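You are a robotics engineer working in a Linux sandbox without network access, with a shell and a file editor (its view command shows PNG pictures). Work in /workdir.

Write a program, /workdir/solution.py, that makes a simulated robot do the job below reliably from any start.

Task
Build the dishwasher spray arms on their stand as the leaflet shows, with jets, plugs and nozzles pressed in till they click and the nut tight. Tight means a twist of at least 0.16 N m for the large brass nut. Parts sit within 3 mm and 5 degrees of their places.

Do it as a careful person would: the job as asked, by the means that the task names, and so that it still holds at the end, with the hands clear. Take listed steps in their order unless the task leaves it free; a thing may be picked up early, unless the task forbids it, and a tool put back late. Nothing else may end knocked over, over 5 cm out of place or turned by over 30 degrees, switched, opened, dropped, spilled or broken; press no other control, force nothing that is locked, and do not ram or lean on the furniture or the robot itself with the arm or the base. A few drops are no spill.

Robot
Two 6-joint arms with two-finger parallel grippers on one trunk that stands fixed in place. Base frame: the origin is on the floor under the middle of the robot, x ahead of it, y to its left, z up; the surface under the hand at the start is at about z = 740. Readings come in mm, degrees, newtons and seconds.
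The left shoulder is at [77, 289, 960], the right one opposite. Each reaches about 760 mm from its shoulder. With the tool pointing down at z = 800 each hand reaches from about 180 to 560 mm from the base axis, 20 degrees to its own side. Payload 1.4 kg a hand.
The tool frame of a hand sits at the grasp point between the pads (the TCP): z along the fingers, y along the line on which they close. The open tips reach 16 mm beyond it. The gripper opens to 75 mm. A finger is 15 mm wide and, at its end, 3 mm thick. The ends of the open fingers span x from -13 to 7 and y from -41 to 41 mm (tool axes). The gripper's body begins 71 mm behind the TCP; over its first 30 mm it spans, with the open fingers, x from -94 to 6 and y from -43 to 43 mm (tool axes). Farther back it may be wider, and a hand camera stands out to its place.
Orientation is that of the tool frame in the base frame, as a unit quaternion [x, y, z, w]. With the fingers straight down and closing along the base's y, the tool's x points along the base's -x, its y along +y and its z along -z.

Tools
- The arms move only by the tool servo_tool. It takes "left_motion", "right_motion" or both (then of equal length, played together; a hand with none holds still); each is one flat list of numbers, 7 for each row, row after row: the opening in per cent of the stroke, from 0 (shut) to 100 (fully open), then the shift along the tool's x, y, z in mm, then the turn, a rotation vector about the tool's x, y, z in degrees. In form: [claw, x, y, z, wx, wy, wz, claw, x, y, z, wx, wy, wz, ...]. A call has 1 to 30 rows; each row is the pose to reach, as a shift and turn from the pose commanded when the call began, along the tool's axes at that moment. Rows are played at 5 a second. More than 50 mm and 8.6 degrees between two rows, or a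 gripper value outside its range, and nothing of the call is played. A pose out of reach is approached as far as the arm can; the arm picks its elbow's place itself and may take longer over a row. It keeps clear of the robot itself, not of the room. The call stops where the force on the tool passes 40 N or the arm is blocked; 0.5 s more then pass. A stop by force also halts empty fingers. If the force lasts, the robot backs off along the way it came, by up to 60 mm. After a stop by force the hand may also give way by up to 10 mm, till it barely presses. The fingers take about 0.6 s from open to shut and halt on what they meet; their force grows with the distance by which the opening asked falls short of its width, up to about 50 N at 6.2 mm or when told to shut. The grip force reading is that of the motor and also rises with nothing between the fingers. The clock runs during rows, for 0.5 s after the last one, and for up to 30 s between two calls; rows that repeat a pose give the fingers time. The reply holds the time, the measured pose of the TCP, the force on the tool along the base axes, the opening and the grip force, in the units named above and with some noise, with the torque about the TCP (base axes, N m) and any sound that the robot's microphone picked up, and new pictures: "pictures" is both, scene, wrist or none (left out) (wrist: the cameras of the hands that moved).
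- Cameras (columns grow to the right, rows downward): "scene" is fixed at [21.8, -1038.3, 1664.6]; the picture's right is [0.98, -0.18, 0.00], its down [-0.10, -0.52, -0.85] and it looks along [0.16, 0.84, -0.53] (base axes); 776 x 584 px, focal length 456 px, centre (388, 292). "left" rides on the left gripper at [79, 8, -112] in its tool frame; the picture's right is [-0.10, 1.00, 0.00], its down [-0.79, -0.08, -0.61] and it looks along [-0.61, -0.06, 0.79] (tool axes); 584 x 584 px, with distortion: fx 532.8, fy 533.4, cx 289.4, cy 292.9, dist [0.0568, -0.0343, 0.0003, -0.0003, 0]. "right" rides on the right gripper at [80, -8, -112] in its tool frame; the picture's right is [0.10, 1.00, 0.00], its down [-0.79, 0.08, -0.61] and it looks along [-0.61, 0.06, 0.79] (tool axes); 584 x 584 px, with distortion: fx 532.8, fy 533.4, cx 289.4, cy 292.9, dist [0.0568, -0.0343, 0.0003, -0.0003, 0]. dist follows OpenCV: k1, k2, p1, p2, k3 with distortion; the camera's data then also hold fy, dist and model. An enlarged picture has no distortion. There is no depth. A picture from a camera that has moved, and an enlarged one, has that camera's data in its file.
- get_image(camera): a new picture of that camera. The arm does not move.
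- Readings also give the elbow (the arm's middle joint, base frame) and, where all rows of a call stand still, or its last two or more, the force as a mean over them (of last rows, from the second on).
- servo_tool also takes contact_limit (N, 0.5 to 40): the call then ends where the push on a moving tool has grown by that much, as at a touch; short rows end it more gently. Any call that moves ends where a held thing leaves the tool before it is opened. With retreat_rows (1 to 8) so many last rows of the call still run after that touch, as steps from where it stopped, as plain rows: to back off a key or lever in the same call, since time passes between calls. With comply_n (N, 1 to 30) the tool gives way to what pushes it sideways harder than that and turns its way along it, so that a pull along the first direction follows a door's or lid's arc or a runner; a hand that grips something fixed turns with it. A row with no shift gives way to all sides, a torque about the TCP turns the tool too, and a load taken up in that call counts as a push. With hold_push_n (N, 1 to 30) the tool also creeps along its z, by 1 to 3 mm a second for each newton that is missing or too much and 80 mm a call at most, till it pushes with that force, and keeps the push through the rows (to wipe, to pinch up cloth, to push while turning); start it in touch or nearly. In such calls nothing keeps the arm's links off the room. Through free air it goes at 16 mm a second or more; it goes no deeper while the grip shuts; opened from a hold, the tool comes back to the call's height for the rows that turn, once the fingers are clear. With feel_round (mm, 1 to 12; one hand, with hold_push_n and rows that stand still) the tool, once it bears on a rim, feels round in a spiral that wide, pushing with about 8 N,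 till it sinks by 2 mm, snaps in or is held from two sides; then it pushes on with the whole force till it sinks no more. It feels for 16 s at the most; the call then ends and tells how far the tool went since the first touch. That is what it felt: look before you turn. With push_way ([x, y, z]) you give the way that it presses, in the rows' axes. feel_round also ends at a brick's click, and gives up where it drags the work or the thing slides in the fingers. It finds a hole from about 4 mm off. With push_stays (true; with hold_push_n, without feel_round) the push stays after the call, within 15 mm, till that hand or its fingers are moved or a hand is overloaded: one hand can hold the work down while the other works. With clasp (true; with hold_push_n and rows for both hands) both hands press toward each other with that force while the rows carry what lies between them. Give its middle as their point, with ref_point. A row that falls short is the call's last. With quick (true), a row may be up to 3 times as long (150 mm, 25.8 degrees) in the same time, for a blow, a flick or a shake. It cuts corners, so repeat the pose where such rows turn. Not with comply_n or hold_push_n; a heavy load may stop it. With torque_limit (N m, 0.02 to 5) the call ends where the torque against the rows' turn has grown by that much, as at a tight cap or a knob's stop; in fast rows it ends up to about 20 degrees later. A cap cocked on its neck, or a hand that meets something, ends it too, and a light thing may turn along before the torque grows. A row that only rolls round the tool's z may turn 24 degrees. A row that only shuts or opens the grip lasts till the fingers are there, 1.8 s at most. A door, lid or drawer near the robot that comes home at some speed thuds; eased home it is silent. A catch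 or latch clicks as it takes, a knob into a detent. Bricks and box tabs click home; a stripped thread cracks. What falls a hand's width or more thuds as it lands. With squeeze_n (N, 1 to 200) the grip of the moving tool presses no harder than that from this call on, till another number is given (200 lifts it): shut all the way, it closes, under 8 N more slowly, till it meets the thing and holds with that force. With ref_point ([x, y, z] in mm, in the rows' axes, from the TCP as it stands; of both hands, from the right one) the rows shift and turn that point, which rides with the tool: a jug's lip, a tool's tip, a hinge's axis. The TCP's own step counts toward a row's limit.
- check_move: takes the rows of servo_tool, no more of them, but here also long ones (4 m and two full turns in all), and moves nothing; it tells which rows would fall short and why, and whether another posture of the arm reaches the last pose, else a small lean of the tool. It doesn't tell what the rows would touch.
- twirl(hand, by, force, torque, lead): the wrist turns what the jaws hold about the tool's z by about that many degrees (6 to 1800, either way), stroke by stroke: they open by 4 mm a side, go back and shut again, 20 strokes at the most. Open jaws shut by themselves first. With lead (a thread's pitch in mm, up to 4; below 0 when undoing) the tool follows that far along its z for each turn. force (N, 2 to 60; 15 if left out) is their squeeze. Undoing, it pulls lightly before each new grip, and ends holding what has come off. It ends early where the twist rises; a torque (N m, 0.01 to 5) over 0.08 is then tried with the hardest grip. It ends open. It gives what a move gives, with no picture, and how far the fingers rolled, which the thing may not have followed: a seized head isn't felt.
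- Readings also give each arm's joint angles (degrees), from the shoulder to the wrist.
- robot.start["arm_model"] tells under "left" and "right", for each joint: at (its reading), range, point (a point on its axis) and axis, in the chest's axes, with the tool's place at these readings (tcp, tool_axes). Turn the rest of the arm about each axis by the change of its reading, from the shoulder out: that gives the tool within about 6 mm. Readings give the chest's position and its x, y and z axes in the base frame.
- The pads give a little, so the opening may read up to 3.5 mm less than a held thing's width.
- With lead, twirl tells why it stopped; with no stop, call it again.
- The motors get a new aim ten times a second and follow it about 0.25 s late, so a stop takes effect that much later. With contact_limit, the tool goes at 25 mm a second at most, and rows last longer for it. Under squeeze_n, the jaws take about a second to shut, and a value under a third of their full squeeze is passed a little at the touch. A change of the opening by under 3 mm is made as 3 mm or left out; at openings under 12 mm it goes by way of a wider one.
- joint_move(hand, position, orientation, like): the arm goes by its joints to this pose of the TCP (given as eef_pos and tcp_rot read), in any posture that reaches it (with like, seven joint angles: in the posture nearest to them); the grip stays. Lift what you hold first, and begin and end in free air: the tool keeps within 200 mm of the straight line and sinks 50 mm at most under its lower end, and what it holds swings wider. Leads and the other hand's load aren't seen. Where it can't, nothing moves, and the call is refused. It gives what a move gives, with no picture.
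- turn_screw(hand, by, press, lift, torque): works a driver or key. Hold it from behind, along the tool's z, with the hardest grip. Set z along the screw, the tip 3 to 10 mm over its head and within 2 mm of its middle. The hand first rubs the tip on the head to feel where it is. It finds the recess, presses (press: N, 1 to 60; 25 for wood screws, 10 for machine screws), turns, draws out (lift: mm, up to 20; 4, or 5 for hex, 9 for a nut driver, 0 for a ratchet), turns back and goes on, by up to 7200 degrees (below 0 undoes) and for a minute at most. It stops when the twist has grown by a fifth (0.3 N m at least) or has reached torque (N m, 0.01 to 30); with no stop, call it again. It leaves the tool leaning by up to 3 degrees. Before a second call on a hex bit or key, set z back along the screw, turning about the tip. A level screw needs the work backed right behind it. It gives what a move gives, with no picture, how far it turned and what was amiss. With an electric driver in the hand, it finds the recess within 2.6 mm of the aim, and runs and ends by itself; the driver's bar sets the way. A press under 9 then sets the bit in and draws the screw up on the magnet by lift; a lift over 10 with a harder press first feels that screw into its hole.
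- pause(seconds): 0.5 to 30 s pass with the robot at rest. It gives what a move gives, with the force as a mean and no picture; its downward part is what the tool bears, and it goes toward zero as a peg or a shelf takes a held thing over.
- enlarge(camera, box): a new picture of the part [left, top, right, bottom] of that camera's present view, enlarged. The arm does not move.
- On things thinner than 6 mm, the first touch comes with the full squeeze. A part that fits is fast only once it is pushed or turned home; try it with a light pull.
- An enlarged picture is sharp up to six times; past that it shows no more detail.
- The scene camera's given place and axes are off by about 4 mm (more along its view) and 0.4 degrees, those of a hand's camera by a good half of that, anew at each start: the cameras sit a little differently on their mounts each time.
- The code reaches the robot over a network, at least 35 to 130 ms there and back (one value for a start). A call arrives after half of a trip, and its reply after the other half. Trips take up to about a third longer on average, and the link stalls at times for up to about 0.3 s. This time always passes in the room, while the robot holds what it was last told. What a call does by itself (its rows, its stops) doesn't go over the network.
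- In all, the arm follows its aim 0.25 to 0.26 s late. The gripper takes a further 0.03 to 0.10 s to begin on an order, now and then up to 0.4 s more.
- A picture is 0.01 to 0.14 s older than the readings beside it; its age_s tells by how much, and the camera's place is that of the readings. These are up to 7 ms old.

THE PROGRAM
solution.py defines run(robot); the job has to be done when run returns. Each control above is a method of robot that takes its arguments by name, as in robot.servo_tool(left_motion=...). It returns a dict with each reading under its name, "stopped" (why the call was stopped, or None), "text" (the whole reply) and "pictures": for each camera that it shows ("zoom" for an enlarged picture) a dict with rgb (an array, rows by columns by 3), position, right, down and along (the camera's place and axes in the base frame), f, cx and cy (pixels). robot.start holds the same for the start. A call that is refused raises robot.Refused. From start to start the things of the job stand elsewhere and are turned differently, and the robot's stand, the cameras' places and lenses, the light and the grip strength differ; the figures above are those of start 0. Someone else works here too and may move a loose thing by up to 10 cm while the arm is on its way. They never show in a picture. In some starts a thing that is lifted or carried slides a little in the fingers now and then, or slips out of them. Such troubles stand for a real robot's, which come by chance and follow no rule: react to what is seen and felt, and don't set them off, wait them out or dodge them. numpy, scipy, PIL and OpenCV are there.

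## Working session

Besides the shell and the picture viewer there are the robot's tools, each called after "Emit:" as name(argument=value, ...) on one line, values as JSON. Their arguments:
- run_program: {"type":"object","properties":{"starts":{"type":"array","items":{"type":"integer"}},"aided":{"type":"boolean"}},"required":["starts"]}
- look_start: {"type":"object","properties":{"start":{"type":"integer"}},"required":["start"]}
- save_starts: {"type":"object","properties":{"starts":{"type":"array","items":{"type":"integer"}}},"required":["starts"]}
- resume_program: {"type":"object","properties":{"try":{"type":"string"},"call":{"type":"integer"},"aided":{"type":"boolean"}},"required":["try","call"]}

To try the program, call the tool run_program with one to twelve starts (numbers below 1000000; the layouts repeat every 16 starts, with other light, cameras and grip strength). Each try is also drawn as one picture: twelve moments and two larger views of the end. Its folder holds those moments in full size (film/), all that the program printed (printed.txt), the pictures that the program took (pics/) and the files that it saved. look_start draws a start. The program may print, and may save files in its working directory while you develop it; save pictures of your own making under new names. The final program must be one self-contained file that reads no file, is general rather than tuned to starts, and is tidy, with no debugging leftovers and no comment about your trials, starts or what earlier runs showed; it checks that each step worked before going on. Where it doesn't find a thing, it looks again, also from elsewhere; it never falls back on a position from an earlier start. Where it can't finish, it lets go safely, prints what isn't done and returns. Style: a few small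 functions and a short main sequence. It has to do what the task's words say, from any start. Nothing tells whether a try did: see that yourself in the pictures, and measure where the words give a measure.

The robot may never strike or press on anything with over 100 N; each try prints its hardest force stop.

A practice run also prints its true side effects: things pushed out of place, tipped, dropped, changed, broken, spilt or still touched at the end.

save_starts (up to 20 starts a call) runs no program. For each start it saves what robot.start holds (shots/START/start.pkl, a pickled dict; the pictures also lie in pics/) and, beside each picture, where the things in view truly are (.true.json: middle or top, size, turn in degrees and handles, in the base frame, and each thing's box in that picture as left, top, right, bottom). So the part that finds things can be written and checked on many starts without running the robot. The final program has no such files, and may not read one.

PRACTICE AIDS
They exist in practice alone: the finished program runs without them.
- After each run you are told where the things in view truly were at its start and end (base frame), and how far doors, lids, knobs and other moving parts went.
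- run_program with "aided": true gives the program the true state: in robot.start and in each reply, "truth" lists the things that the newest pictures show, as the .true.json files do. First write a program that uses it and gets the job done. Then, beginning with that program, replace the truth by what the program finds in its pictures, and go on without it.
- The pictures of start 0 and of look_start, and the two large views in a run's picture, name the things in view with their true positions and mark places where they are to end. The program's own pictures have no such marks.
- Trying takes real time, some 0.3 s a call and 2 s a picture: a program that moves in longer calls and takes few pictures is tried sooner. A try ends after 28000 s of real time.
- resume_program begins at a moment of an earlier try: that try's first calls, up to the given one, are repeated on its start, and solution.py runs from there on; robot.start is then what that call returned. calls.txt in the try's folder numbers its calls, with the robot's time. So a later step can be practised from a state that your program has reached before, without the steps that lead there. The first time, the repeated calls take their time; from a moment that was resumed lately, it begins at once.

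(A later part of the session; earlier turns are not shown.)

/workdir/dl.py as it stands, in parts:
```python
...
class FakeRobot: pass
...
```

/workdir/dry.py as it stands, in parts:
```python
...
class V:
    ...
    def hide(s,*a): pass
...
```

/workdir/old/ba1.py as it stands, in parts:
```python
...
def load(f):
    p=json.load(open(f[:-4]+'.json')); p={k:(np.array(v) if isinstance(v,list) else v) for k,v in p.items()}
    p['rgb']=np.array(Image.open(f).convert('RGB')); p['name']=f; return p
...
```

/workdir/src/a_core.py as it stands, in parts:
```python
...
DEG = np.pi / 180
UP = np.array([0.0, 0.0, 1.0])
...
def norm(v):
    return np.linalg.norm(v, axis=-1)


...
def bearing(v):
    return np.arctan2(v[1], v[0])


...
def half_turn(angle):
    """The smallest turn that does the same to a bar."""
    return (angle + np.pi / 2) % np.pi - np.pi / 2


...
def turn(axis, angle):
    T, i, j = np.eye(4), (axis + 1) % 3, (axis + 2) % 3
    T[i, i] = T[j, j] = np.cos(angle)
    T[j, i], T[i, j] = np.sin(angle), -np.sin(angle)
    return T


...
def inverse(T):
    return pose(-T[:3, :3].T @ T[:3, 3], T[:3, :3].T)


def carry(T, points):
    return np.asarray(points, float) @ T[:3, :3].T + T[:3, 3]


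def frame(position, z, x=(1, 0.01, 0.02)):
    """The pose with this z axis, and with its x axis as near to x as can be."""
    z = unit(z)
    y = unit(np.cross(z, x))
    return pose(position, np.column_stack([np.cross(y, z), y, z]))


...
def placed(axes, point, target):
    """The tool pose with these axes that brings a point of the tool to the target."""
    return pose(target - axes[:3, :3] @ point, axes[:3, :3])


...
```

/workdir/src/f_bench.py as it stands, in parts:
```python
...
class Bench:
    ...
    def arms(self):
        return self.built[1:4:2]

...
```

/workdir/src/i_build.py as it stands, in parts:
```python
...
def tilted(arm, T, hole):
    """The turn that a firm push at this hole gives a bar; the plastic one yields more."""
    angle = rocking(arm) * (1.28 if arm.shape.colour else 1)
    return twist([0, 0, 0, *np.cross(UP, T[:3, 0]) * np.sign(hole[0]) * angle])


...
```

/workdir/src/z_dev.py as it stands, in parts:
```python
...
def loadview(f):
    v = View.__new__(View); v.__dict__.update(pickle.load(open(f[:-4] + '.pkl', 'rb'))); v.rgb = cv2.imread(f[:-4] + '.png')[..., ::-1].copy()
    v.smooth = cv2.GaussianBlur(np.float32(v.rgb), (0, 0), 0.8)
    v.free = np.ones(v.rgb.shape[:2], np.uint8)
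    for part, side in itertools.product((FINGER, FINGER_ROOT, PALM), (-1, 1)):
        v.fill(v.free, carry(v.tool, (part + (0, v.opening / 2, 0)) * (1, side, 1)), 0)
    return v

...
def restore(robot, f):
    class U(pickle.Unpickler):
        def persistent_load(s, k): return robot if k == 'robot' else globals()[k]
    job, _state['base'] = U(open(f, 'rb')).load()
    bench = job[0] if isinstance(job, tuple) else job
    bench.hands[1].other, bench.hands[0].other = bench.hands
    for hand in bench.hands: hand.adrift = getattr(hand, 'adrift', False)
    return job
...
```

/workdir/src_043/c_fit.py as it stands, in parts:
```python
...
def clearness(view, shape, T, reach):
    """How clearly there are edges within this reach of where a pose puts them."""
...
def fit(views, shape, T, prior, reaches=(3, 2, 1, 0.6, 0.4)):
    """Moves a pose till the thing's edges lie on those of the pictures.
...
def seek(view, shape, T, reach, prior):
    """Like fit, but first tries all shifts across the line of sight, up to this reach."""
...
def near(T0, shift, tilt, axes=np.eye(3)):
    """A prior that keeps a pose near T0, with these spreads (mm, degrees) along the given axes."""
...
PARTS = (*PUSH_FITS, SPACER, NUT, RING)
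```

```bash
cd /workdir && cat > q42.py <<'E'
import sys,glob,pickle,cv2,numpy as np
ims=[]
for a in sys.argv[3:]:
    s,c=a.split(':'); d=glob.glob('runs/%s'%(s if '_' in s else '044_start'+s))[0]
    f=[f for f in sorted(glob.glob(d+'/views/*.jpg')) if pickle.load(open(f[:-4]+'.pkl','rb'))['call']==int(c)][-1]
    im=cv2.resize(cv2.imread(f),(int(sys.argv[2]),)*2,interpolation=cv2.INTER_AREA); cv2.putText(im,s,(5,45),0,0.6,(0,0,255),2); ims.append(im)
c=int(sys.argv[1])
while len(ims)%c: ims.append(ims[0]*0)
cv2.imwrite('v/m.png',np.vstack([np.hstack(ims[i:i+c]) for i in range(0,len(ims),c)]))
E
python q42.py 5 380 89:656 89:687 89:690 89:724 89:740 89:743 80:562 80:747 80:789 80:843 86:539 86:573 81:629 84:661 83:812; cat src/c_fit.py | sed -n 1,222p
```

```text
# ---------------------------------------------------------------- things in pictures

def circle(radius, height, x=0.0, count=36):
    angles = np.arange(count) * 2 * np.pi / count
    return np.column_stack([x + radius * np.cos(angles), radius * np.sin(angles), np.full(count, float(height))])


def turned(*profile):
    return np.vstack([circle(radius, height) for radius, height in profile])


def block(x, y, low, high, middle=0.0):
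    return np.array(list(itertools.product((-x, x), (middle - y, middle + y), (low, high))), float)


def solid(body):
    """A body as a box or a cylinder: (inverse pose, half sizes, radius of the upright edges)."""
    low, high = body.min(0), body.max(0)
    rounding = 0 if len(body) == 8 else (high - low)[0] / 2
    return pose(-(low + high) / 2), (high - low) / 2 - (rounding, rounding, 0), rounding


class Shape:
    """A thing's looks: convex bodies, of which the first `coloured` have its colour, and rims.

    A rim is a loop of points, whether it faces up or down, and "hole" if it is darker inside.
    """

    def __init__(self, name, colour, bodies, rims=(), coloured=9, width=None, holes=(), inserts=(), weight=0.0):
        self.name, self.colour, self.bodies, self.rims = name, colour, bodies, list(rims)
        self.holes, self.inserts, self.is_arm = holes, inserts, bool(holes or inserts)
        self.coloured, self.weight = coloured if colour else 0, weight
        self.cloud = np.vstack(bodies)
        self.radius = norm(self.cloud[:, :2]).max()
        self.bottom, self.top = np.sort(np.vstack(bodies[:2])[:, 2])[[0, -1]]      # leaving out what is pressed in
        self.width = width or 2 * self.radius
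        self.solids = [solid(body) for body in bodies]


COLOURS = {"blue": (218, 26, 0.2), "red": (4, 12, 0.3), "warm": (42, 26, 0.42), "yellow": (52, 18, 0.36),
           "orange": (26, 20, 0.3), "brass": (48, 17, 0.3), "green": (128, 36, 0.13), "teal": (185, 28, 0.12)}


def tint(rgb, colour):
    """How well pixels match a colour (hue, its tolerance, least saturation), from 0 to 1."""
    hue, tolerance, least = COLOURS[colour]
    hsv = cv2.cvtColor(np.float32(rgb) + 2, cv2.COLOR_RGB2HSV)
    off = abs((hsv[..., 0] - hue + 180) % 360 - 180)
    saturation = hsv[..., 1] * hsv[..., 2] / (hsv[..., 2] + 8)
    return np.clip(0.5 + np.minimum((saturation / least - 1) * 2, (1 - off / tolerance) * 2), 0, 1)


def edge_points(view, shape, T):
    """Points (in the thing's frame) of the edges that should show, their outward normals, and their kinds."""
    hulls = [body[cv2.convexHull(np.float32(view.pixels(carry(T, body))), returnPoints=False).ravel()]
             for body in (view.trimmed(T, body) for body in shape.bodies)]
    eye, scale = carry(inverse(T), view.eye), view.scale(T[:3, 3])
    loops = [(hull, 0, "outline" if i < shape.coloured else "any") for i, hull in enumerate(hulls)]
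    loops += [rim for rim in shape.rims if rim[1] * unit(eye - rim[0].mean(0))[2] > 0.12]
    points, normals, kinds = [], [], []
    for loop, facing, kind in loops:
        loop = view.trimmed(T, np.vstack([loop, loop[:1]]))
        corners = view.pixels(carry(T, loop))
        sides = np.diff(corners, axis=0)
        way = np.r_[0, np.cumsum(norm(sides))]
        stops = np.linspace(0, way[-1], int(np.clip(way[-1] / max(scale, 3), 10, 900)), endpoint=False) + 1e-3
        spots = np.column_stack([np.interp(stops, way, c) for c in loop.T])
        pixels = view.pixels(carry(T, spots))
        outward = unit(sides[np.searchsorted(way, stops) - 1] @ [[0, -1], [1, 0]])
        outward *= np.sign(np.sum(outward * (pixels - pixels.mean(0))))
        shown = np.nonzero(sample(view.free, pixels, cv2.INTER_NEAREST))[0]
        spots, pixels, outward = (values[shown[::len(shown) // 120 + 1]] for values in (spots, pixels, outward))
        seen = np.ones(len(spots), bool)
        for hull, body in zip(hulls, shape.bodies):
            above = (body[:, 2].min() + body[:, 2].max()) / 2 - loop[:, 2].mean()
            if len(spots) and (facing * above > 0 if facing else above > -11):
                polygon = np.float32(view.pixels(carry(T, hull)))
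                seen &= [cv2.pointPolygonTest(polygon, tuple(p), False) < 0 for p in pixels + outward * (1 + 0.2 * scale)]
        points.append(spots[seen])
        normals.append(outward[seen])
        kinds += [kind] * seen.sum()
    return np.vstack(points), np.vstack(normals), np.array(kinds)


def find_edges(view, pixels, normals, kinds, colour, reach, least):
    """How far off along its normal each edge really is, and how clear it is (nan where it is hidden)."""
    step = max(reach / 12, 0.5)
    offsets = np.arange(-15, 16) * step
    grid = pixels[:, None] + normals[:, None] * offsets[:, None]
    along = normals[:, None, ::-1] * (1, -1) * max(step, 1)
    strip = np.mean([sample(view.smooth, grid + along * k) for k in (-2, -1, 0, 1, 2)], axis=0)
    free = sample(view.free, grid, cv2.INTER_NEAREST) > 0
    slope = (strip[:, 4:] + strip[:, 3:-1] - strip[:, 1:-3] - strip[:, :-4]) / 2
    strength = norm(slope)
    gate = np.where((kinds == "hole")[:, None], slope.sum(2) > 0, 1.0)
    if colour:
        match = np.pad(tint(strip, colour), ((0, 0), (2, 2)), "edge")
        gate = np.where((kinds == "outline")[:, None], np.clip(match[:, :-8] - match[:, 8:], least, 1), gate)
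    peak = (strength[:, 1:-1] >= strength[:, :-2]) & (strength[:, 1:-1] > strength[:, 2:])
    clear = (gate * strength / (strength + 25))[:, 1:-1] * peak * (free[:, :-6] & free[:, 6:])
    index = np.argmax(clear * np.exp(-0.7 * (offsets[3:-3] / reach) ** 2), axis=1)
    rows = np.arange(len(index))
    a, b, c = (strength[rows, index + k] for k in range(3))
    shift = offsets[3:-3][index] + step * np.clip(0.5 * (c - a) / np.maximum(2 * b - a - c, 1e-6), -0.5, 0.5)
    return shift, np.where(free[:, 12] & free[:, 18], clear[rows, index], np.nan)


def clearness(view, shape, T, reach):
    """How clearly there are edges within this reach of where a pose puts them."""
    points, normals, kinds = edge_points(view, shape, T)
    if len(points) < 8:
        return 0
    _, clear = find_edges(view, view.pixels(carry(T, points)), normals, kinds, shape.colour, reach * view.scale(T[:3, 3]), 0)
    return np.nansum(clear) / (np.isfinite(clear).sum() + 30)


def fit(views, shape, T, prior, reaches=(3, 2, 1, 0.6, 0.4)):
    """Moves a pose till the thing's edges lie on those of the pictures.

    `prior` gives further errors for a pose. Returns the pose and the share of the edges that were found.
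    """
    score = 0
    for reach in reaches:
        found = []
        for view in views:
            points, normals, kinds = edge_points(view, shape, T)
            if len(points) < 8:
                return T, 0.0
            pixels, scale = view.pixels(carry(T, points)), view.scale(T[:3, 3])
            shift, clear = find_edges(view, pixels, normals, kinds, shape.colour, max(reach * scale, 2),
                                      0.6 if reach < 1 else 0.25 if reach < 2 else 0)
            use = clear > 0.15
            noise = np.hypot(0.2 * reach * scale, 0.5)
            found.append((view, points[use], normals[use] / noise, (pixels + normals * shift[:, None])[use],
                          clear[use], np.isfinite(clear).sum()))

        def misses(T):
            return np.concatenate([np.sum((view.pixels(carry(T, points)) - pixels) * normals, 1)
                                   for view, points, normals, pixels, _, _ in found])

        clear = np.concatenate([f[4] for f in found])
        if len(clear) < 8:
            return T, 0.0
        for robust in (0.2, 1, 1):
            weights = np.sqrt(clear / (1 + robust * misses(T) ** 2))
            errors = np.array([np.r_[misses(S) * weights, prior(S)] for S in [T] + [T @ nudge for nudge in NUDGES]])
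            J = (errors[1:] - errors[0]).T / 1e-3
            T = T @ twist(-np.linalg.solve(J.T @ J + np.diag([0.01] * 3 + [1] * 3), J.T @ errors[0]))
        score = np.sum(np.minimum(clear * 2.5, 1) * np.exp(-0.25 * misses(T) ** 2)) / max(sum(f[5] for f in found), 25)
    return T, score


def seek(view, shape, T, reach, prior):
    """Like fit, but first tries all shifts across the line of sight, up to this reach."""
    points, normals, _ = edge_points(view, shape, T)
    if len(points) < 8:
        return T, 0.0
    step, steps = reach / 24, np.arange(-24, 25)
    axes = frame(view.eye, T[:3, 3] - view.eye)[:3, :2]
    shifts = np.dstack(np.meshgrid(steps, steps)).reshape(-1, 2) * step @ axes.T
    pixels = view.pixels(carry(T, points) + shifts[:, None])
    blur = max(step * view.scale(T[:3, 3]) * 0.8, 1)
    image = cv2.GaussianBlur(view.smooth, (0, 0), blur) * blur / 3
    across, down = (sample(cv2.Sobel(image, -1, *order), pixels) for order in ((1, 0), (0, 1)))
    a, b = normals[:, :1], normals[:, 1:]
    strength = np.maximum(norm(across * a + down * b) - norm(down * a - across * b), 0) * sample(view.free, pixels, cv2.INTER_NEAREST)
    total = np.float32(np.mean(strength / (strength + 14), axis=1)).reshape(len(steps), -1)
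    peaks = (total * (total == cv2.dilate(total, np.ones((5, 5))))).ravel()
    fits = [fit([view], shape, pose(shifts[i]) @ T, prior, (max(3 * step, 1.2), 1, 0.6, 0.4, 0.3))
            for i in np.argsort(-peaks)[:3] if peaks[i] >= 0.75 * peaks.max()]
    return max(fits, key=best_fit)


def near(T0, shift, tilt, axes=np.eye(3)):
    """A prior that keeps a pose near T0, with these spreads (mm, degrees) along the given axes."""
    def errors(T):
        R = T[:3, :3] @ T0[:3, :3].T
        spin = np.array([R[2, 1] - R[1, 2], R[0, 2] - R[2, 0], R[1, 0] - R[0, 1]]) / 2
        return np.r_[(T[:3, 3] - T0[:3, 3]) @ axes / shift, spin @ axes / DEG / tilt]
    return errors


def colour_mask(view, colour):
    return (tint(view.smooth, colour) > 0.5) & (view.free > 0)


def recognise(view, shape, point):
    """The pose of a small part that lies about here, whichever way up, and how well it fits."""
    if not shape.colour:
        starts = [pose(point) @ turn(axis, tilt * DEG) for axis, tilt in ((0, 0), (0, 18), (0, -18), (1, 18), (1, -18))]
        T, score = max((fit([view], shape, T, near(T, (5, 5, 4), (9, 9, 9))) for T in starts), key=best_fit)
        mouth, face = (np.median(sample(view.smooth, view.pixels(carry(T, circle(*at))))) for at in ((8.05, 4.5), (13, 5)))
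        return T, score * (mouth > 0.68 * face)     # an arm's hub has a wider bore than a ring
    small, free = (cv2.resize(np.float32(image), None, None, 0.25, 0.25, cv2.INTER_AREA) for image in (view.smooth, view.free))
    colour = tint(small, shape.colour) * np.clip(small.max(2) / 60 - 0.6, 0, 1) * free
    reach = int((shape.radius + 14) * view.scale(point) / 4)

    def contrast(T, window):
        """How much more colour there is within the outline than around it, at best, and the pose for that."""
        inside = np.zeros((2 * reach + 1,) * 2, np.float32)
        for body in shape.bodies:
            corners = (view.pixels(carry(T, body)) - view.pixels(T[:3, 3])) / 4 + reach
            cv2.fillConvexPoly(inside, cv2.convexHull(np.int32(corners * 8)), 1, shift=3)
        around = cv2.dilate(inside, np.ones((9, 9))) - inside
        answer = cv2.filter2D(colour, -1, inside / inside.sum() - 0.8 * around / around.sum(), borderType=cv2.BORDER_CONSTANT)
        _, best, _, pixel = cv2.minMaxLoc(answer * view.disc(T[:3, 3], window)[2::4, 2::4])
        return pose(view.on_plane(np.array(pixel) * 4 + 1.5, T[2, 3]), T[:3, :3]), max(best, 0)

    starts = [contrast(pose(point) @ turn(2, yaw * DEG) @ turn(1, tilt * DEG), 18)
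              for tilt, yaws in ((0, [0]), (180, [0]), (90, range(0, 360, 24)), (60, range(0, 360, 40))) for yaw in yaws]
    starts = [T for T, answer in starts[:2] + sorted(starts[2:], key=best_fit)[-5:] if answer > 0.25]
    priors = [near(T, (3, 3, 3), (15, 15, 15)) for T in starts]
    rough = [(*fit([view], shape, T, prior, (2, 1.4, 1)), prior) for T, prior in zip(starts, priors)]
    fits = [fit([view], shape, T, prior, (1, 0.6, 0.4)) for T, _, prior in sorted(rough, key=best_fit)[-3:]]
    fits = [(T, score * contrast(T, 0.6)[1] ** 0.5 * (0.8 if shape is NUT and T[2, 2] < 0 else 1)) for T, score in fits]
    return max(fits, key=best_fit, default=(pose(point), 0))


def best_fit(found):
    return found[1]
```

View /workdir/v/m.png

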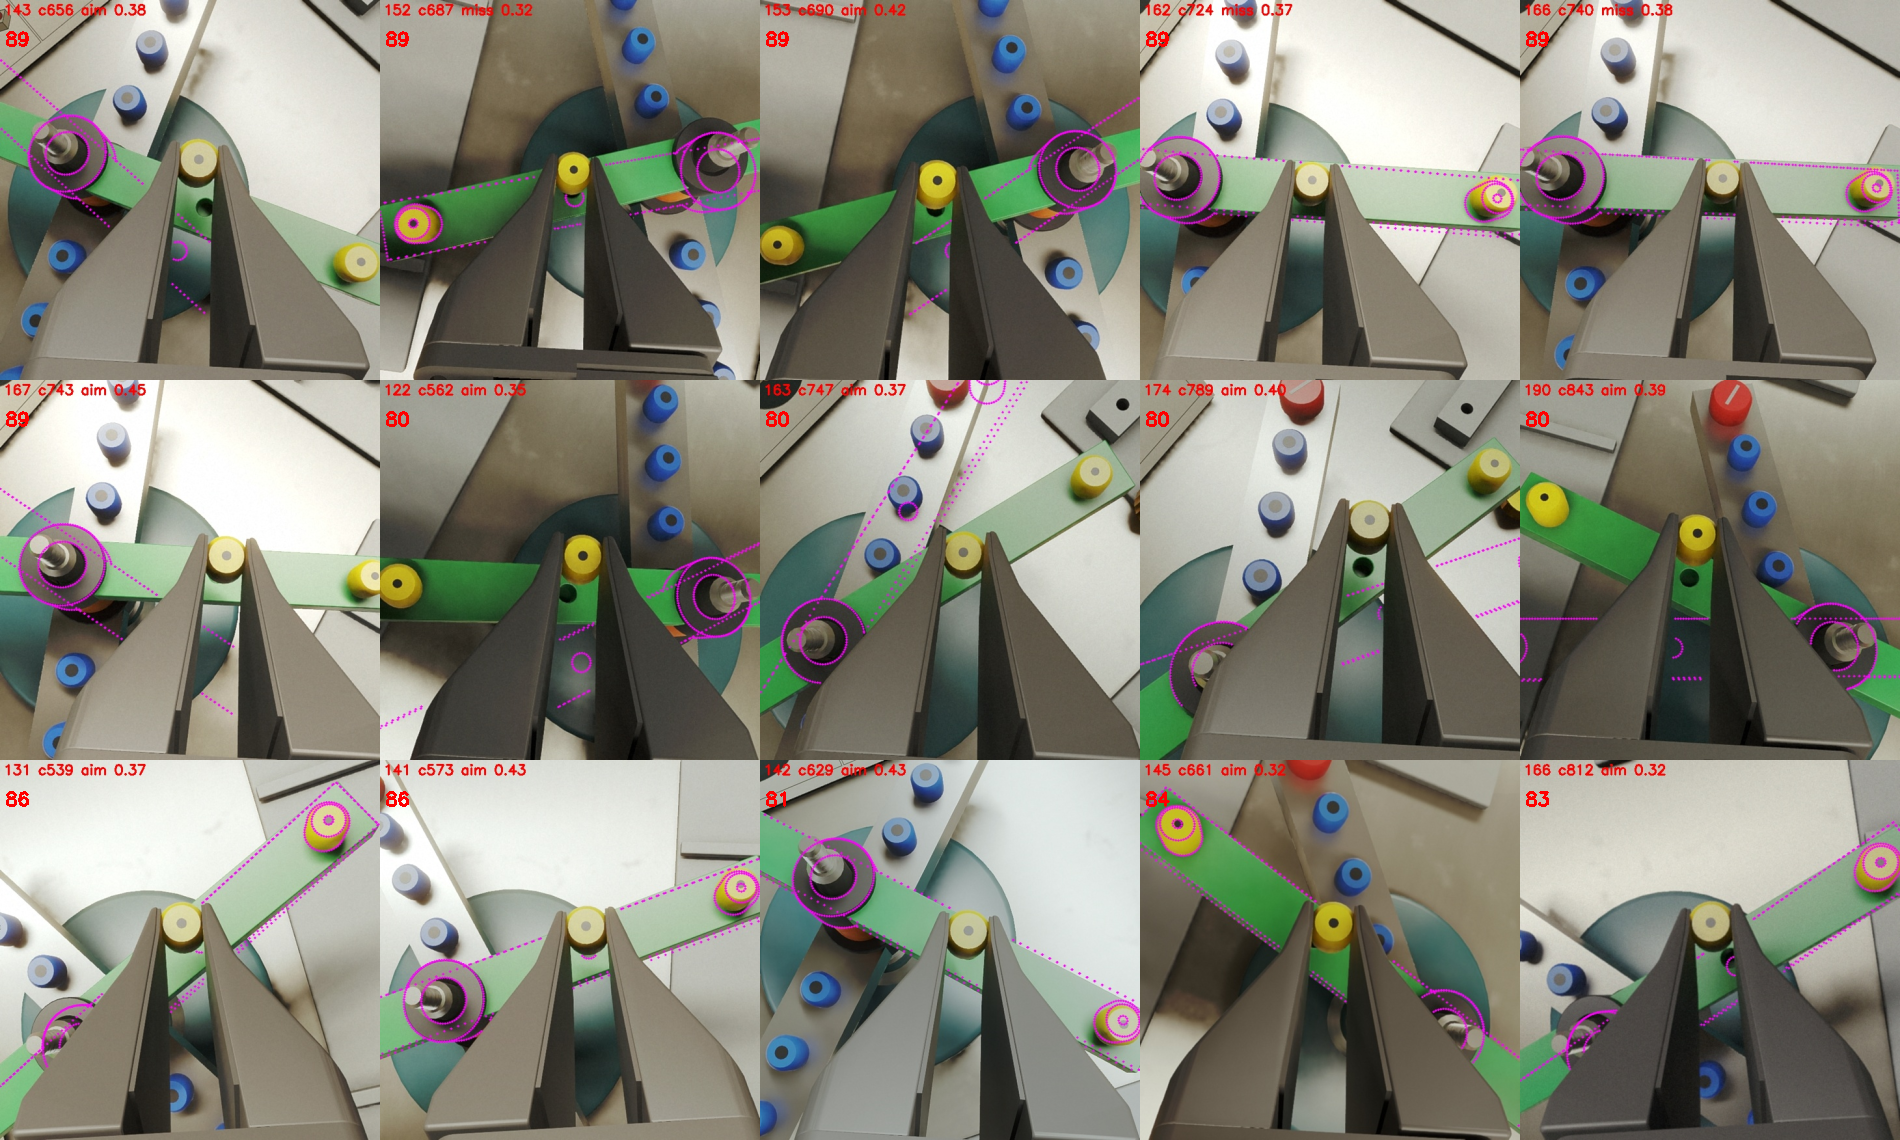

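```bash
cd /workdir && cp -r src src_044 && cat dl.py && sed -n 1,75p src/b_view.py && cat ed.py
```

```text
import sys,glob
for _f in [x[13:-3] for x in sorted(glob.glob('/workdir/src/?_*.py'))]:
    try: exec(compile(open('/workdir/src/%s.py'%_f).read(),'/workdir/src/%s.py'%_f,'exec'))
    except FileNotFoundError: pass
class FakeRobot: pass
def fakehands(n=0):
    r=FakeRobot(); r.start=pickle.load(open('/workdir/shots/%d/start.pkl'%(n%16),'rb'))
    return {k:Hand(r,k) for k in('left','right')}
def loadrun(d):
    H=fakehands(int(d.split('start')[1].strip('/')))
    V=[loadview(f) for f in sorted(glob.glob(d+'/views/*.png'))]
    for v in V: v.hand=H[v.name]
    try:
        for h,(o,m) in zip(H.values(),pickle.load(open(d+'/cal.pkl','rb'))): h.offsets,h.mount=o,m
    except FileNotFoundError: pass
    return H,V
def tile(ims,c,s,out='v/m.png'):
    ims=[cv2.resize(i,(s,s),interpolation=cv2.INTER_AREA) for i in ims]
    while len(ims)%c: ims.append(ims[0]*0)
    cv2.imwrite(out,np.vstack([np.hstack(ims[i:i+c]) for i in range(0,len(ims),c)])[...,::-1])
def gn(f,v,it=8,sc=2):
    for i in range(it):
        r=f(v); J=np.array([(f(v+1e-4*e)-r)/1e-4 for e in np.eye(len(v))]).T
        w=1/np.sqrt(1+(r/(sc if i>2 else 30))**2)
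        v=v-np.linalg.lstsq(J*w[:,None],r*w,rcond=None)[0]
    return v
def grav(h,q):
    C=links(h.base,q); pts=[(C[2][:3,3]*.5+C[1][:3,3]*.5,1.2,2),(C[2][:3,3]*.5+C[3][:3,3]*.5,1.0,3),(C[4][:3,3],.45,4),((C[6]@[-44,0,-130,1])[:3],.4,5),((C[6]@[-30,0,-90,1])[:3],.7,6)]
    return np.array([sum(np.cross((p-C[j][:3,3])/1000,[0,0,-9.81*m])@C[j][:3,JOINT_AXES[j]] for p,m,n in pts if j<n) for j in range(6)])
SH={'jet':JET,'plug':PLUG,'nozzle':NOZZLE,'spacer':SPACER,'ring':RING,'nut':NUT}
def shapeof(t):
    if 'board' in t['name']: return None
    for k in SH:
        if t['name'].endswith(k): return SH[k]
def loadcal(d):
    H,V=loadrun(d); hs,reads,pl,spots=pickle.load(open(d+'/cal2.pkl','rb'))
    for h,(o,m,b) in zip(H.values(),hs): h.offsets,h.mount,h.base=o,m,b
    for v,r in zip(V,reads): v.read=r; v.locate()
    return H,V,pickle.load(open(d+'/things.pkl','rb'))
def tagof(v): return v.tag if isinstance(v.tag,str) else v.tag['name']
def grid(im,xs,ys,step=10):
    im=im.copy()
    for i,x in enumerate(xs):
        if abs(x%step)<1e-6: cv2.line(im,(i,0),(i,8),(255,0,0),1); cv2.putText(im,'%d'%x,(i-8,20),0,.35,(255,0,0),1)
    for i,y in enumerate(ys):
        if abs(y%step)<1e-6: cv2.line(im,(0,i),(8,i),(255,0,0),1); cv2.putText(im,'%d'%y,(10,i+4),0,.35,(255,0,0),1)
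    return im
def near0(T0,ps,rs):
    return lambda T: np.r_[(T[:3,3]-T0[:3,3])/ps, rotvec(T@inverse(T0))/(np.array(rs)*DEG)]
def views(run,*ns):
    d=sorted(glob.glob('/workdir/runs/%s*'%run))[0]
    return [loadview(d+'/views/%03d.png'%n) for n in ns]
def rectify(v,T,ext,res=30):
    "image on the plane through the thing's axis that faces the camera"
    z=T[:3,2]; s=unit(np.cross(z,T[:3,3]-v.eye)); xs=(np.arange(-ext*res,ext*res)/res).round(4)
    return grid(sample(v.rgb,v.pixels(T[:3,3]+xs[None,:,None]*s+xs[:,None,None]*z),cv2.INTER_CUBIC),xs,xs,2)
def calib(data, make, p0, rounds=4, tilt=3):
    "joint fit of shape parameters and poses; data = [(view, T)]"
    p=np.array(p0,float); Ts=[T for v,T in data]
    for r in range(rounds):
        sh=make(p); H=np.eye(len(p))*2.0; g=np.zeros(len(p)); sc=[]
        for i,(v,_) in enumerate(data):
            T,s=fit([v],sh,Ts[i],near(Ts[i],(3,3,3),(tilt,)*3),(2,1,.6,.4,.3) if r==0 else (.5,.3)); Ts[i]=T; sc.append(s)
            P,N,K=edge_points(v,sh,T); px=v.pixels(carry(T,P)); scale=v.scale(T[:3,3])
            shift,clear=find_edges(v,px,N,K,sh.colour,max(.3*scale,2),1); use=clear>.15
            P,N,px,shift,w=P[use],N[use],px[use],shift[use],np.sqrt(clear[use]/(1+(shift[use]/.8)**2))
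            def allp(s): return np.vstack(s.bodies+[x[0] for x in s.rims])
            A=allp(sh); idx=np.argmin(((P[:,None]-A[None])**2).sum(2),1)
            Jp=np.array([np.sum((v.pixels(carry(T,P+(allp(make(p+e*1e-2))-A)[idx]))-px)*N,1)/1e-2 for e in np.eye(len(p))]).T*w[:,None]
            Jt=np.array([np.sum((v.pixels(carry(T@twist(e*1e-4),P))-px)*N,1)/1e-4 for e in np.eye(6)]).T*w[:,None]
            Q=np.linalg.inv(Jt.T@Jt+np.diag([1e-4]*3+[(1/(tilt*DEG))**2]*3)); B=Jp.T@Jt
            H+=Jp.T@Jp-B@Q@B.T; g+=Jp.T@(shift*w)-B@Q@Jt.T@(shift*w)
        p=p+np.linalg.solve(H,g)
    print(p.round(3),'+-',np.sqrt(np.diag(np.linalg.inv(H))).round(3),np.round(sc,2)); return p,Ts
def loadsweep(s):
    d='/workdir/runs/034_start%d'%s
    r=FakeRobot(); b=restore(r,d+'/cp_swept.pkl'); V=[loadview(f) for f in sorted(glob.glob(d+'/views/*.png'))]
    for v in V: v.hand=b.hands[v.name=='right']
    return b,V,pickle.load(open(d+'/things.pkl','rb'))
SW=[17,18,19,20,21,22,23,24,26,27,28]
def tagged(d,name):
    out=[]
    for f in sorted(glob.glob(d+'/views/*.pkl')):
        t=pickle.load(open(f,'rb'))
        if not isinstance(t['tag'],str) and any(n==name for n,_ in t['tag']): out.append((f,t))
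    return out
Shape.is_arm=False; Shape.inserts=()
# ---------------------------------------------------------------- pictures

FINGER = np.array([(x, y, z) for x, z, thick in ((7, 14, 3.5), (-4.5, 15, 3.5), (7, -15, 9), (-35, -15, 9))
                   for y in (0, thick)])
FINGER_ROOT = np.array([(x, y, z) for x, z, thick in ((7, -15, 9), (-35, -15, 9), (7, -60, 27), (-80, -60, 27))
                        for y in (0, thick)])
PALM = np.array([(x, y, z) for x in (8, -94) for y in (-90, 90) for z in (-62, -75)])


class View:
    """A picture of a hand's camera, without distortion, and the pose that it was taken from."""

    def __init__(self, hand, picture):
        self.hand, self.opening = hand, hand.opening
        self.rgb = np.ascontiguousarray(picture["rgb"])
        self.focal = np.array([picture["f"], picture.get("fy", picture["f"])])
        self.centre = np.array([picture["cx"], picture["cy"]]) - 0.5
        if "dist" in picture:
            K = np.vstack([np.column_stack([np.diag(self.focal), self.centre]), UP])
            maps = cv2.initUndistortRectifyMap(K, np.array(picture["dist"], float), None, K, self.rgb.shape[1::-1], 5)
            self.rgb = cv2.remap(self.rgb, *maps, cv2.INTER_LINEAR, borderMode=cv2.BORDER_REPLICATE)
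        self.smooth = cv2.GaussianBlur(np.float32(self.rgb), (0, 0), 0.8)
        axes = (camera_pose(picture) @ inverse(hand.given_mount))[:3, :3]      # finer than the joints' readings
        read = joints_for(hand.origin, pose(hand.reply[hand.name + "_eef_pos"], axes))
        hand.read = hand.read if read is None else read
        self.read = hand.read + hand.bend(hand.read, hand.slack)
        self.locate()
        self.unmask()

    def unmask(self, margin=2.5):
        """Marks all of the picture as free but for the hand and what it holds."""
        self.free = np.ones(self.rgb.shape[:2], np.uint8)
        for part, side in itertools.product((FINGER, FINGER_ROOT, PALM), (-1, 1)):
            self.fill(self.free, carry(self.tool, (part + (0, self.opening / 2, 0)) * (1, side, 1)), 0)
        if load := self.hand.load:
            self.hide(load.shape, self.tool @ load.T, margin)

    def locate(self):
        self.tool = self.hand.pose(self.read + self.hand.offsets)
        self.camera = self.tool @ self.hand.mount
        self.eye = self.camera[:3, 3]

    def pixels(self, points):
        local = (points - self.eye) @ self.camera[:3, :3]
        return local[..., :2] / np.maximum(local[..., 2:], 1) * self.focal + self.centre

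    def rays(self, pixels):
        xy = (np.asarray(pixels, float) - self.centre) / self.focal
        return unit(np.concatenate([xy, np.ones_like(xy[..., :1])], -1) @ self.camera[:3, :3].T)

    def on_plane(self, pixels, height, normal=UP):
        rays = self.rays(pixels)
        return self.eye + rays * ((height - self.eye @ normal) / (rays @ normal))[..., None]

    def scale(self, point):
        """Pixels to the millimetre at this point."""
        return self.focal[0] / max((point - self.eye) @ self.camera[:3, 2], 1)

    def trimmed(self, T, points):
        """Points of a long thing, drawn in along its x axis where they would lie behind the camera."""
        slope = T[:3, 0] @ self.camera[:3, 2]
        lacking = np.maximum(30 - (carry(T, points) - self.eye) @ self.camera[:3, 2], 0)
        return points + np.outer(lacking, (1 / slope, 0, 0)) if abs(slope) > 0.3 else points

    def fill(self, image, points, value):
        hull = cv2.convexHull((np.clip(self.pixels(points), -30000, 30000) * 8).astype(np.int32))
        cv2.fillConvexPoly(image, hull, value, shift=3)

    def disc(self, point, radius):
        centre = tuple(int(c) for c in self.pixels(point))
        return cv2.circle(np.zeros_like(self.free), centre, int(self.scale(point) * radius), 1, -1) > 0

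    def hide(self, shape, T, margin):
        for body in shape.bodies:
            self.fill(self.free, carry(T, self.trimmed(T, body + unit(body - body.mean(0)) * margin)), 0)
def sub(f,a,b,n=1):
    f='/workdir/src/'+f+'.py'
    s=open(f).read(); assert s.count(a)>=1,(f,a); open(f,'w').write(s.replace(a,b) if n==0 else s.replace(a,b,n))
def span(f,a,b,new):
    f='/workdir/src/'+f+'.py'
    s=open(f).read(); i=s.index(a); j=s.index(b,i+1) if b else len(s); open(f,'w').write(s[:i]+new+s[j:])
```

```bash
cd /workdir && cat > q43.py <<'E'
# test set for fitting the bar: views of 'measure' (aim) and 'stem_miss'
exec(open('dl.py').read())
import multiprocessing as mp
def cases(d):
    N=open(d+'/notes.txt').read().split('\n'); kind={}; step={}; cur=None
    for l in N:
        m=re.match(r'\[(\d+) \d+s\] (=====|measure|miss) (\S+)',l)
        if not m: continue
        if m.group(2)=='=====': cur=int(m.group(3))
        else: kind[int(m.group(1))]=(m.group(2),cur,float(l.split()[-1]))
    out=[]; level=None; laststep=None; ang=None
    for f in sorted(glob.glob(d+'/views/*.pkl')):
        t=pickle.load(open(f,'rb')); tag=t['tag']
        if isinstance(tag,str) or not tag: continue
        if len(tag)==1 and 'arm' in tag[0][0] and tag[0][1][2,3]>790:
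            if not(ang is not None and ang[0].startswith('green') and tag[0][0].startswith('steel')): ang=tag[0]; level=None
        if t['call'] in kind and len(tag)==2 and 'arm' in tag[1][0]:
            k,s,sc=kind[t['call']]
            if s!=laststep: level=None; laststep=s
            out.append((d,f,k,s,sc,tag[0],level,ang[1] if ang else None))
            if k=='measure' and sc>(0.52 if 'green' in tag[1][0] else 0.33): level=frame(tag[1][1][:3,3],UP,tag[1][1][:3,0]); ang=(tag[1][0],level)
    return out
def setup(c):
    d,f,k,s,sc,load,level,ang=c
    b,_=restore(FakeRobot(),d+'/cp_%02d.pkl'%s); arm=b.arms()[-1]
    v=loadview(f); sh=[x for x in PARTS if x.name==load[0]][0]; v.hide(sh,load[1],0.6)
    spread=0.05
    if level is None: level=frame(arm.place,UP,ang[:3,0]); spread=1
    return v,arm,level,spread,carry(load[1],UP*sh.bottom)
if __name__=='__main__':
    C=[c for d in sorted(glob.glob('runs/044_*')) for c in cases(d)]
    pickle.dump(C,open('cases.pkl','wb'))
    for k in('measure','miss'):
        for g in(0,1):
            x=np.array([c[4] for c in C if c[2]==k and (c[3]>13)==g]); print(k,g,len(x),np.percentile(x,[1,3,10,25,50]))
E
timeout 200 python q43.py
cat > q44.py <<'E'
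exec(open('q43.py').read().split("if __name__")[0])
C=pickle.load(open('cases.pkl','rb'))
def fit_bar(view, shape, T, shift, tilt, most):
    found = seek(view, shape, T, 8, near(T, shift, tilt, T[:3, :3]))
    if found[1] < 0.6:
        starts = [T @ turn(2, angle * DEG) for angle in range(-most, most + 1, 2)]
        for S in sorted(starts, key=lambda S: clearness(view, shape, S, 3))[-3:]:
            found = max(found, fit([view], shape, S, near(S, shift, tilt, S[:3, :3]), (5, 3, 2, 1, 0.6, 0.4, 0.3)), key=best_fit)
    return found
def one(c):
    v,arm,level,spread,tip=setup(c); t=time.process_time()
    T,s=fit_bar(v,arm.shape,level,(0.6,0.6,spread),(0.1,0.1,0.75),30)
    return '%s c%s %s old %.2f new %.2f da %.1f shift %s %.1fs'%(c[0][-2:],pickle.load(open(c[1],'rb'))['call'],arm.shape.name[:5],c[4],s,half_turn(bearing(T[:3,0])-bearing(level[:3,0]))/DEG,(T-level)[:3,3].round(1),time.process_time()-t)
with mp.Pool(2) as p:
    for r in p.map(one,[c for c in C if c[2]=='measure' and c[4]<0.56]): print(r)
E
timeout 500 python q44.py
```

```text
measure 0 291 [0.53 0.56 0.61 0.68 0.75]
measure 1 230 [0.33 0.38 0.62 0.69 0.74]
miss 0 114 [0.6  0.63 0.66 0.73 0.8 ]
miss 1 167 [0.29 0.33 0.67 0.71 0.83]
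80 c224 steel old 0.53 new 0.54 da 0.0 shift [ 0.4  0.3 -0.1] 2.7s
80 c562 green old 0.35 new 0.67 da 3.8 shift [ 3.1  0.4 -1.6] 1.5s
80 c747 green old 0.37 new 0.76 da 3.7 shift [-0.2  0.4  0.1] 2.0s
80 c789 green old 0.40 new 0.76 da -4.1 shift [0.2 0.2 0.1] 3.1s
80 c843 green old 0.39 new 0.76 da 3.4 shift [ 0.8 -0.5  0.1] 2.1s
81 c407 steel old 0.54 new 0.54 da 0.5 shift [-0.7 -0.5  1.2] 1.8s
81 c629 green old 0.43 new 0.64 da 5.4 shift [-0.1 -0.2 -1.5] 2.5s
82 c397 steel old 0.54 new 0.55 da -0.0 shift [ 0.5 -0.4  0.1] 1.8s
83 c308 steel old 0.50 new 0.50 da -0.5 shift [-1.2 -1.7 -1.8] 2.6s
83 c313 steel old 0.50 new 0.50 da 0.2 shift [0.4 0.4 0. ] 2.1s
83 c317 steel old 0.50 new 0.50 da -0.1 shift [-0.2 -0.2 -0. ] 1.7s
83 c812 green old 0.32 new 0.63 da -4.8 shift [-0.2 -1.4 -1.5] 2.1s
83 c1005 green old 0.38 new 0.70 da -4.7 shift [-0.7 -1.2  0. ] 2.2s
84 c661 green old 0.32 new 0.59 da -2.4 shift [-3.3  1.6 -0.6] 2.8s
86 c407 steel old 0.55 new 0.55 da -0.0 shift [ 0.8 -0.3  0. ] 1.9s
86 c417 steel old 0.55 new 0.56 da 0.0 shift [-0.1  0.5  0. ] 2.2s
86 c539 green old 0.37 new 0.68 da 3.8 shift [ 0.2 -0.6  1. ] 2.3s
86 c573 green old 0.43 new 0.70 da 1.0 shift [ 0.3 -0.3  0. ] 0.6s
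89 c656 green old 0.38 new 0.71 da -2.7 shift [-1.7 -0.8 -0.7] 1.4s
89 c690 green old 0.42 new 0.73 da 4.3 shift [-0.3  0.9 -0.1] 1.8s
89 c743 green old 0.45 new 0.73 da 2.1 shift [ 0.1 -0.6 -0. ] 2.3s
89 c869 green old 0.30 new 0.66 da -2.8 shift [ 1.5 -2.1  0.2] 2.3s
```

```bash
cd /workdir && cat > q45.py <<'E'
exec(open('q43.py').read().split("if __name__")[0])
C=pickle.load(open('cases.pkl','rb'))
def fit_bar(view, shape, starts, shift, tilt, widest):
    found = max((seek(view, shape, T, 7, near(T, shift, tilt, T[:3, :3])) for T in starts), key=best_fit)
    if found[1] < 0.6:
        turned = [starts[0] @ turn(2, angle * DEG) for angle in range(-widest, widest + 1, 2)]
        for T in sorted(turned, key=lambda T: clearness(view, shape, T, 3))[-3:]:
            found = max(found, fit([view], shape, T, near(T, shift, tilt, T[:3, :3]), (5, 3, 2, 1, 0.6, 0.4, 0.3)), key=best_fit)
    return found
def one(c):
    v,arm,level,spread,tip=setup(c); t=time.process_time()
    hole=min((h for h,_ in arm.shape.holes),key=lambda h:norm((carry(level,h)-tip)[:2]))
    def bearing_on(depth):
        reach = tip - level[:3, 3]
        swung, spot = turn(2, bearing(reach * hole[0])), (np.sign(hole[0]) * norm(reach[:2]), 0, hole[2])
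        return placed(tilted(arm, swung, hole) @ swung, spot, level[:3, 3] + reach + UP * depth)
    T,s=fit_bar(v,arm.shape,[bearing_on(0.7),bearing_on(7)],(2.5,3,3),(3,1.5,2),20)
    T0=pickle.load(open(c[1],'rb'))['tag'][1][1]
    a,b=carry(inverse(T0),tip)-hole,carry(inverse(T),tip)-hole
    return c[4],s,norm(a-b),'%s c%s %s old %.2f new %.2f %s -> %s %.1fs'%(c[0][-2:],pickle.load(open(c[1],'rb'))['call'],arm.shape.name[:5],c[4],s,a.round(1),b.round(1),time.process_time()-t)
with mp.Pool(2) as p:
    R=p.map(one,[c for c in C if c[2]=='miss'])
for r in R:
    if r[0]<0.56 or r[1]<0.56 or r[2]>0.6: print(r[3])
E
timeout 560 python q45.py
```

```text
80 c744 green old 0.35 new 0.77 [ 0.9  0.6 -0.6] -> [ 1.  -3.6 -0.5] 3.3s
80 c786 green old 0.36 new 0.84 [1.1 1.2 0.6] -> [ 0.9  3.3 -0.2] 2.2s
80 c818 green old 0.33 new 0.77 [ 0.6 -1.7  0.4] -> [ 0.6 -5.2  0.5] 2.4s
80 c840 green old 0.33 new 0.74 [ 1.3 -0.7  0.6] -> [ 1.2 -4.2  0.6] 2.0s
81 c604 green old 0.86 new 0.86 [4.7 1.5 2.1] -> [4.6 1.6 1.3] 0.6s
83 c838 green old 0.23 new 0.69 [ 6.  -2.6  2.2] -> [5.5 6.5 0.6] 1.9s
83 c857 green old 0.32 new 0.70 [-1.5  5.  -1.2] -> [-0.8  2.1  0.3] 2.3s
83 c892 green old 0.39 new 0.68 [ 0.2 -0.1  1.2] -> [0.2 3.2 0.7] 2.1s
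83 c1002 green old 0.33 new 0.70 [4.6 1.1 3.1] -> [ 5.  -2.7  0.4] 2.2s
84 c691 green old 0.53 new 0.72 [ 0.3 -0.   0. ] -> [ 0.3 -0.   0.5] 2.0s
85 c556 green old 0.82 new 0.69 [-0.6 -3.1  0.2] -> [-0.3 -3.1 -0.3] 0.8s
85 c561 green old 0.82 new 0.77 [ 5.  -1.8  0.1] -> [ 5.5 -2.3 -2.8] 1.0s
85 c566 green old 0.38 new 0.84 [ 0.8 -0.4 -3.2] -> [ 0.4  3.8 -0.1] 1.2s
85 c583 green old 0.85 new 0.73 [ 0.3 -2.1  0.4] -> [ 0.9 -2.3 -0.3] 0.6s
85 c680 green old 0.85 new 0.87 [ 2.2 -4.1  4.6] -> [ 2.7 -4.3  5.3] 0.7s
85 c820 green old 0.20 new 0.79 [ 2.3 -0.7 -0.7] -> [-0.3 16.1 -6.5] 1.9s
86 c422 steel old 0.59 new 0.58 [ 0.7 -0.6 -7.9] -> [ 0.4 -0.5 -7.3] 1.9s
86 c570 green old 0.39 new 0.71 [ 3.1 -0.5 -0.4] -> [ 2.8 -2.7 -0.3] 2.0s
87 c205 steel old 0.83 new 0.80 [-0.1 -0.1 -0.7] -> [ 0.2 -0.2 -1.5] 0.7s
87 c715 green old 0.88 new 0.87 [-0.3 -0.5  1.2] -> [ 0.9  0.4 -3.4] 0.6s
88 c564 green old 0.92 new 0.92 [-5.7  1.1 -5.5] -> [-7.5  0.2  0.6] 0.4s
88 c581 green old 0.92 new 0.91 [-7.4 -0.   1.3] -> [-5.3  1.1 -6.8] 0.4s
88 c612 green old 0.93 new 0.92 [-0.3 -0.1  0.8] -> [ 1.4  1.  -6.8] 0.4s
89 c687 green old 0.32 new 0.72 [-0.5  7.2 -0.7] -> [0.1 3.6 0.6] 1.7s
89 c724 green old 0.37 new 0.72 [9.3 1.  1.2] -> [ 9.8  1.6 -0. ] 2.0s
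89 c740 green old 0.38 new 0.69 [-0.7  1.4  1.1] -> [-0.2  2.1 -0.1] 1.7s
```

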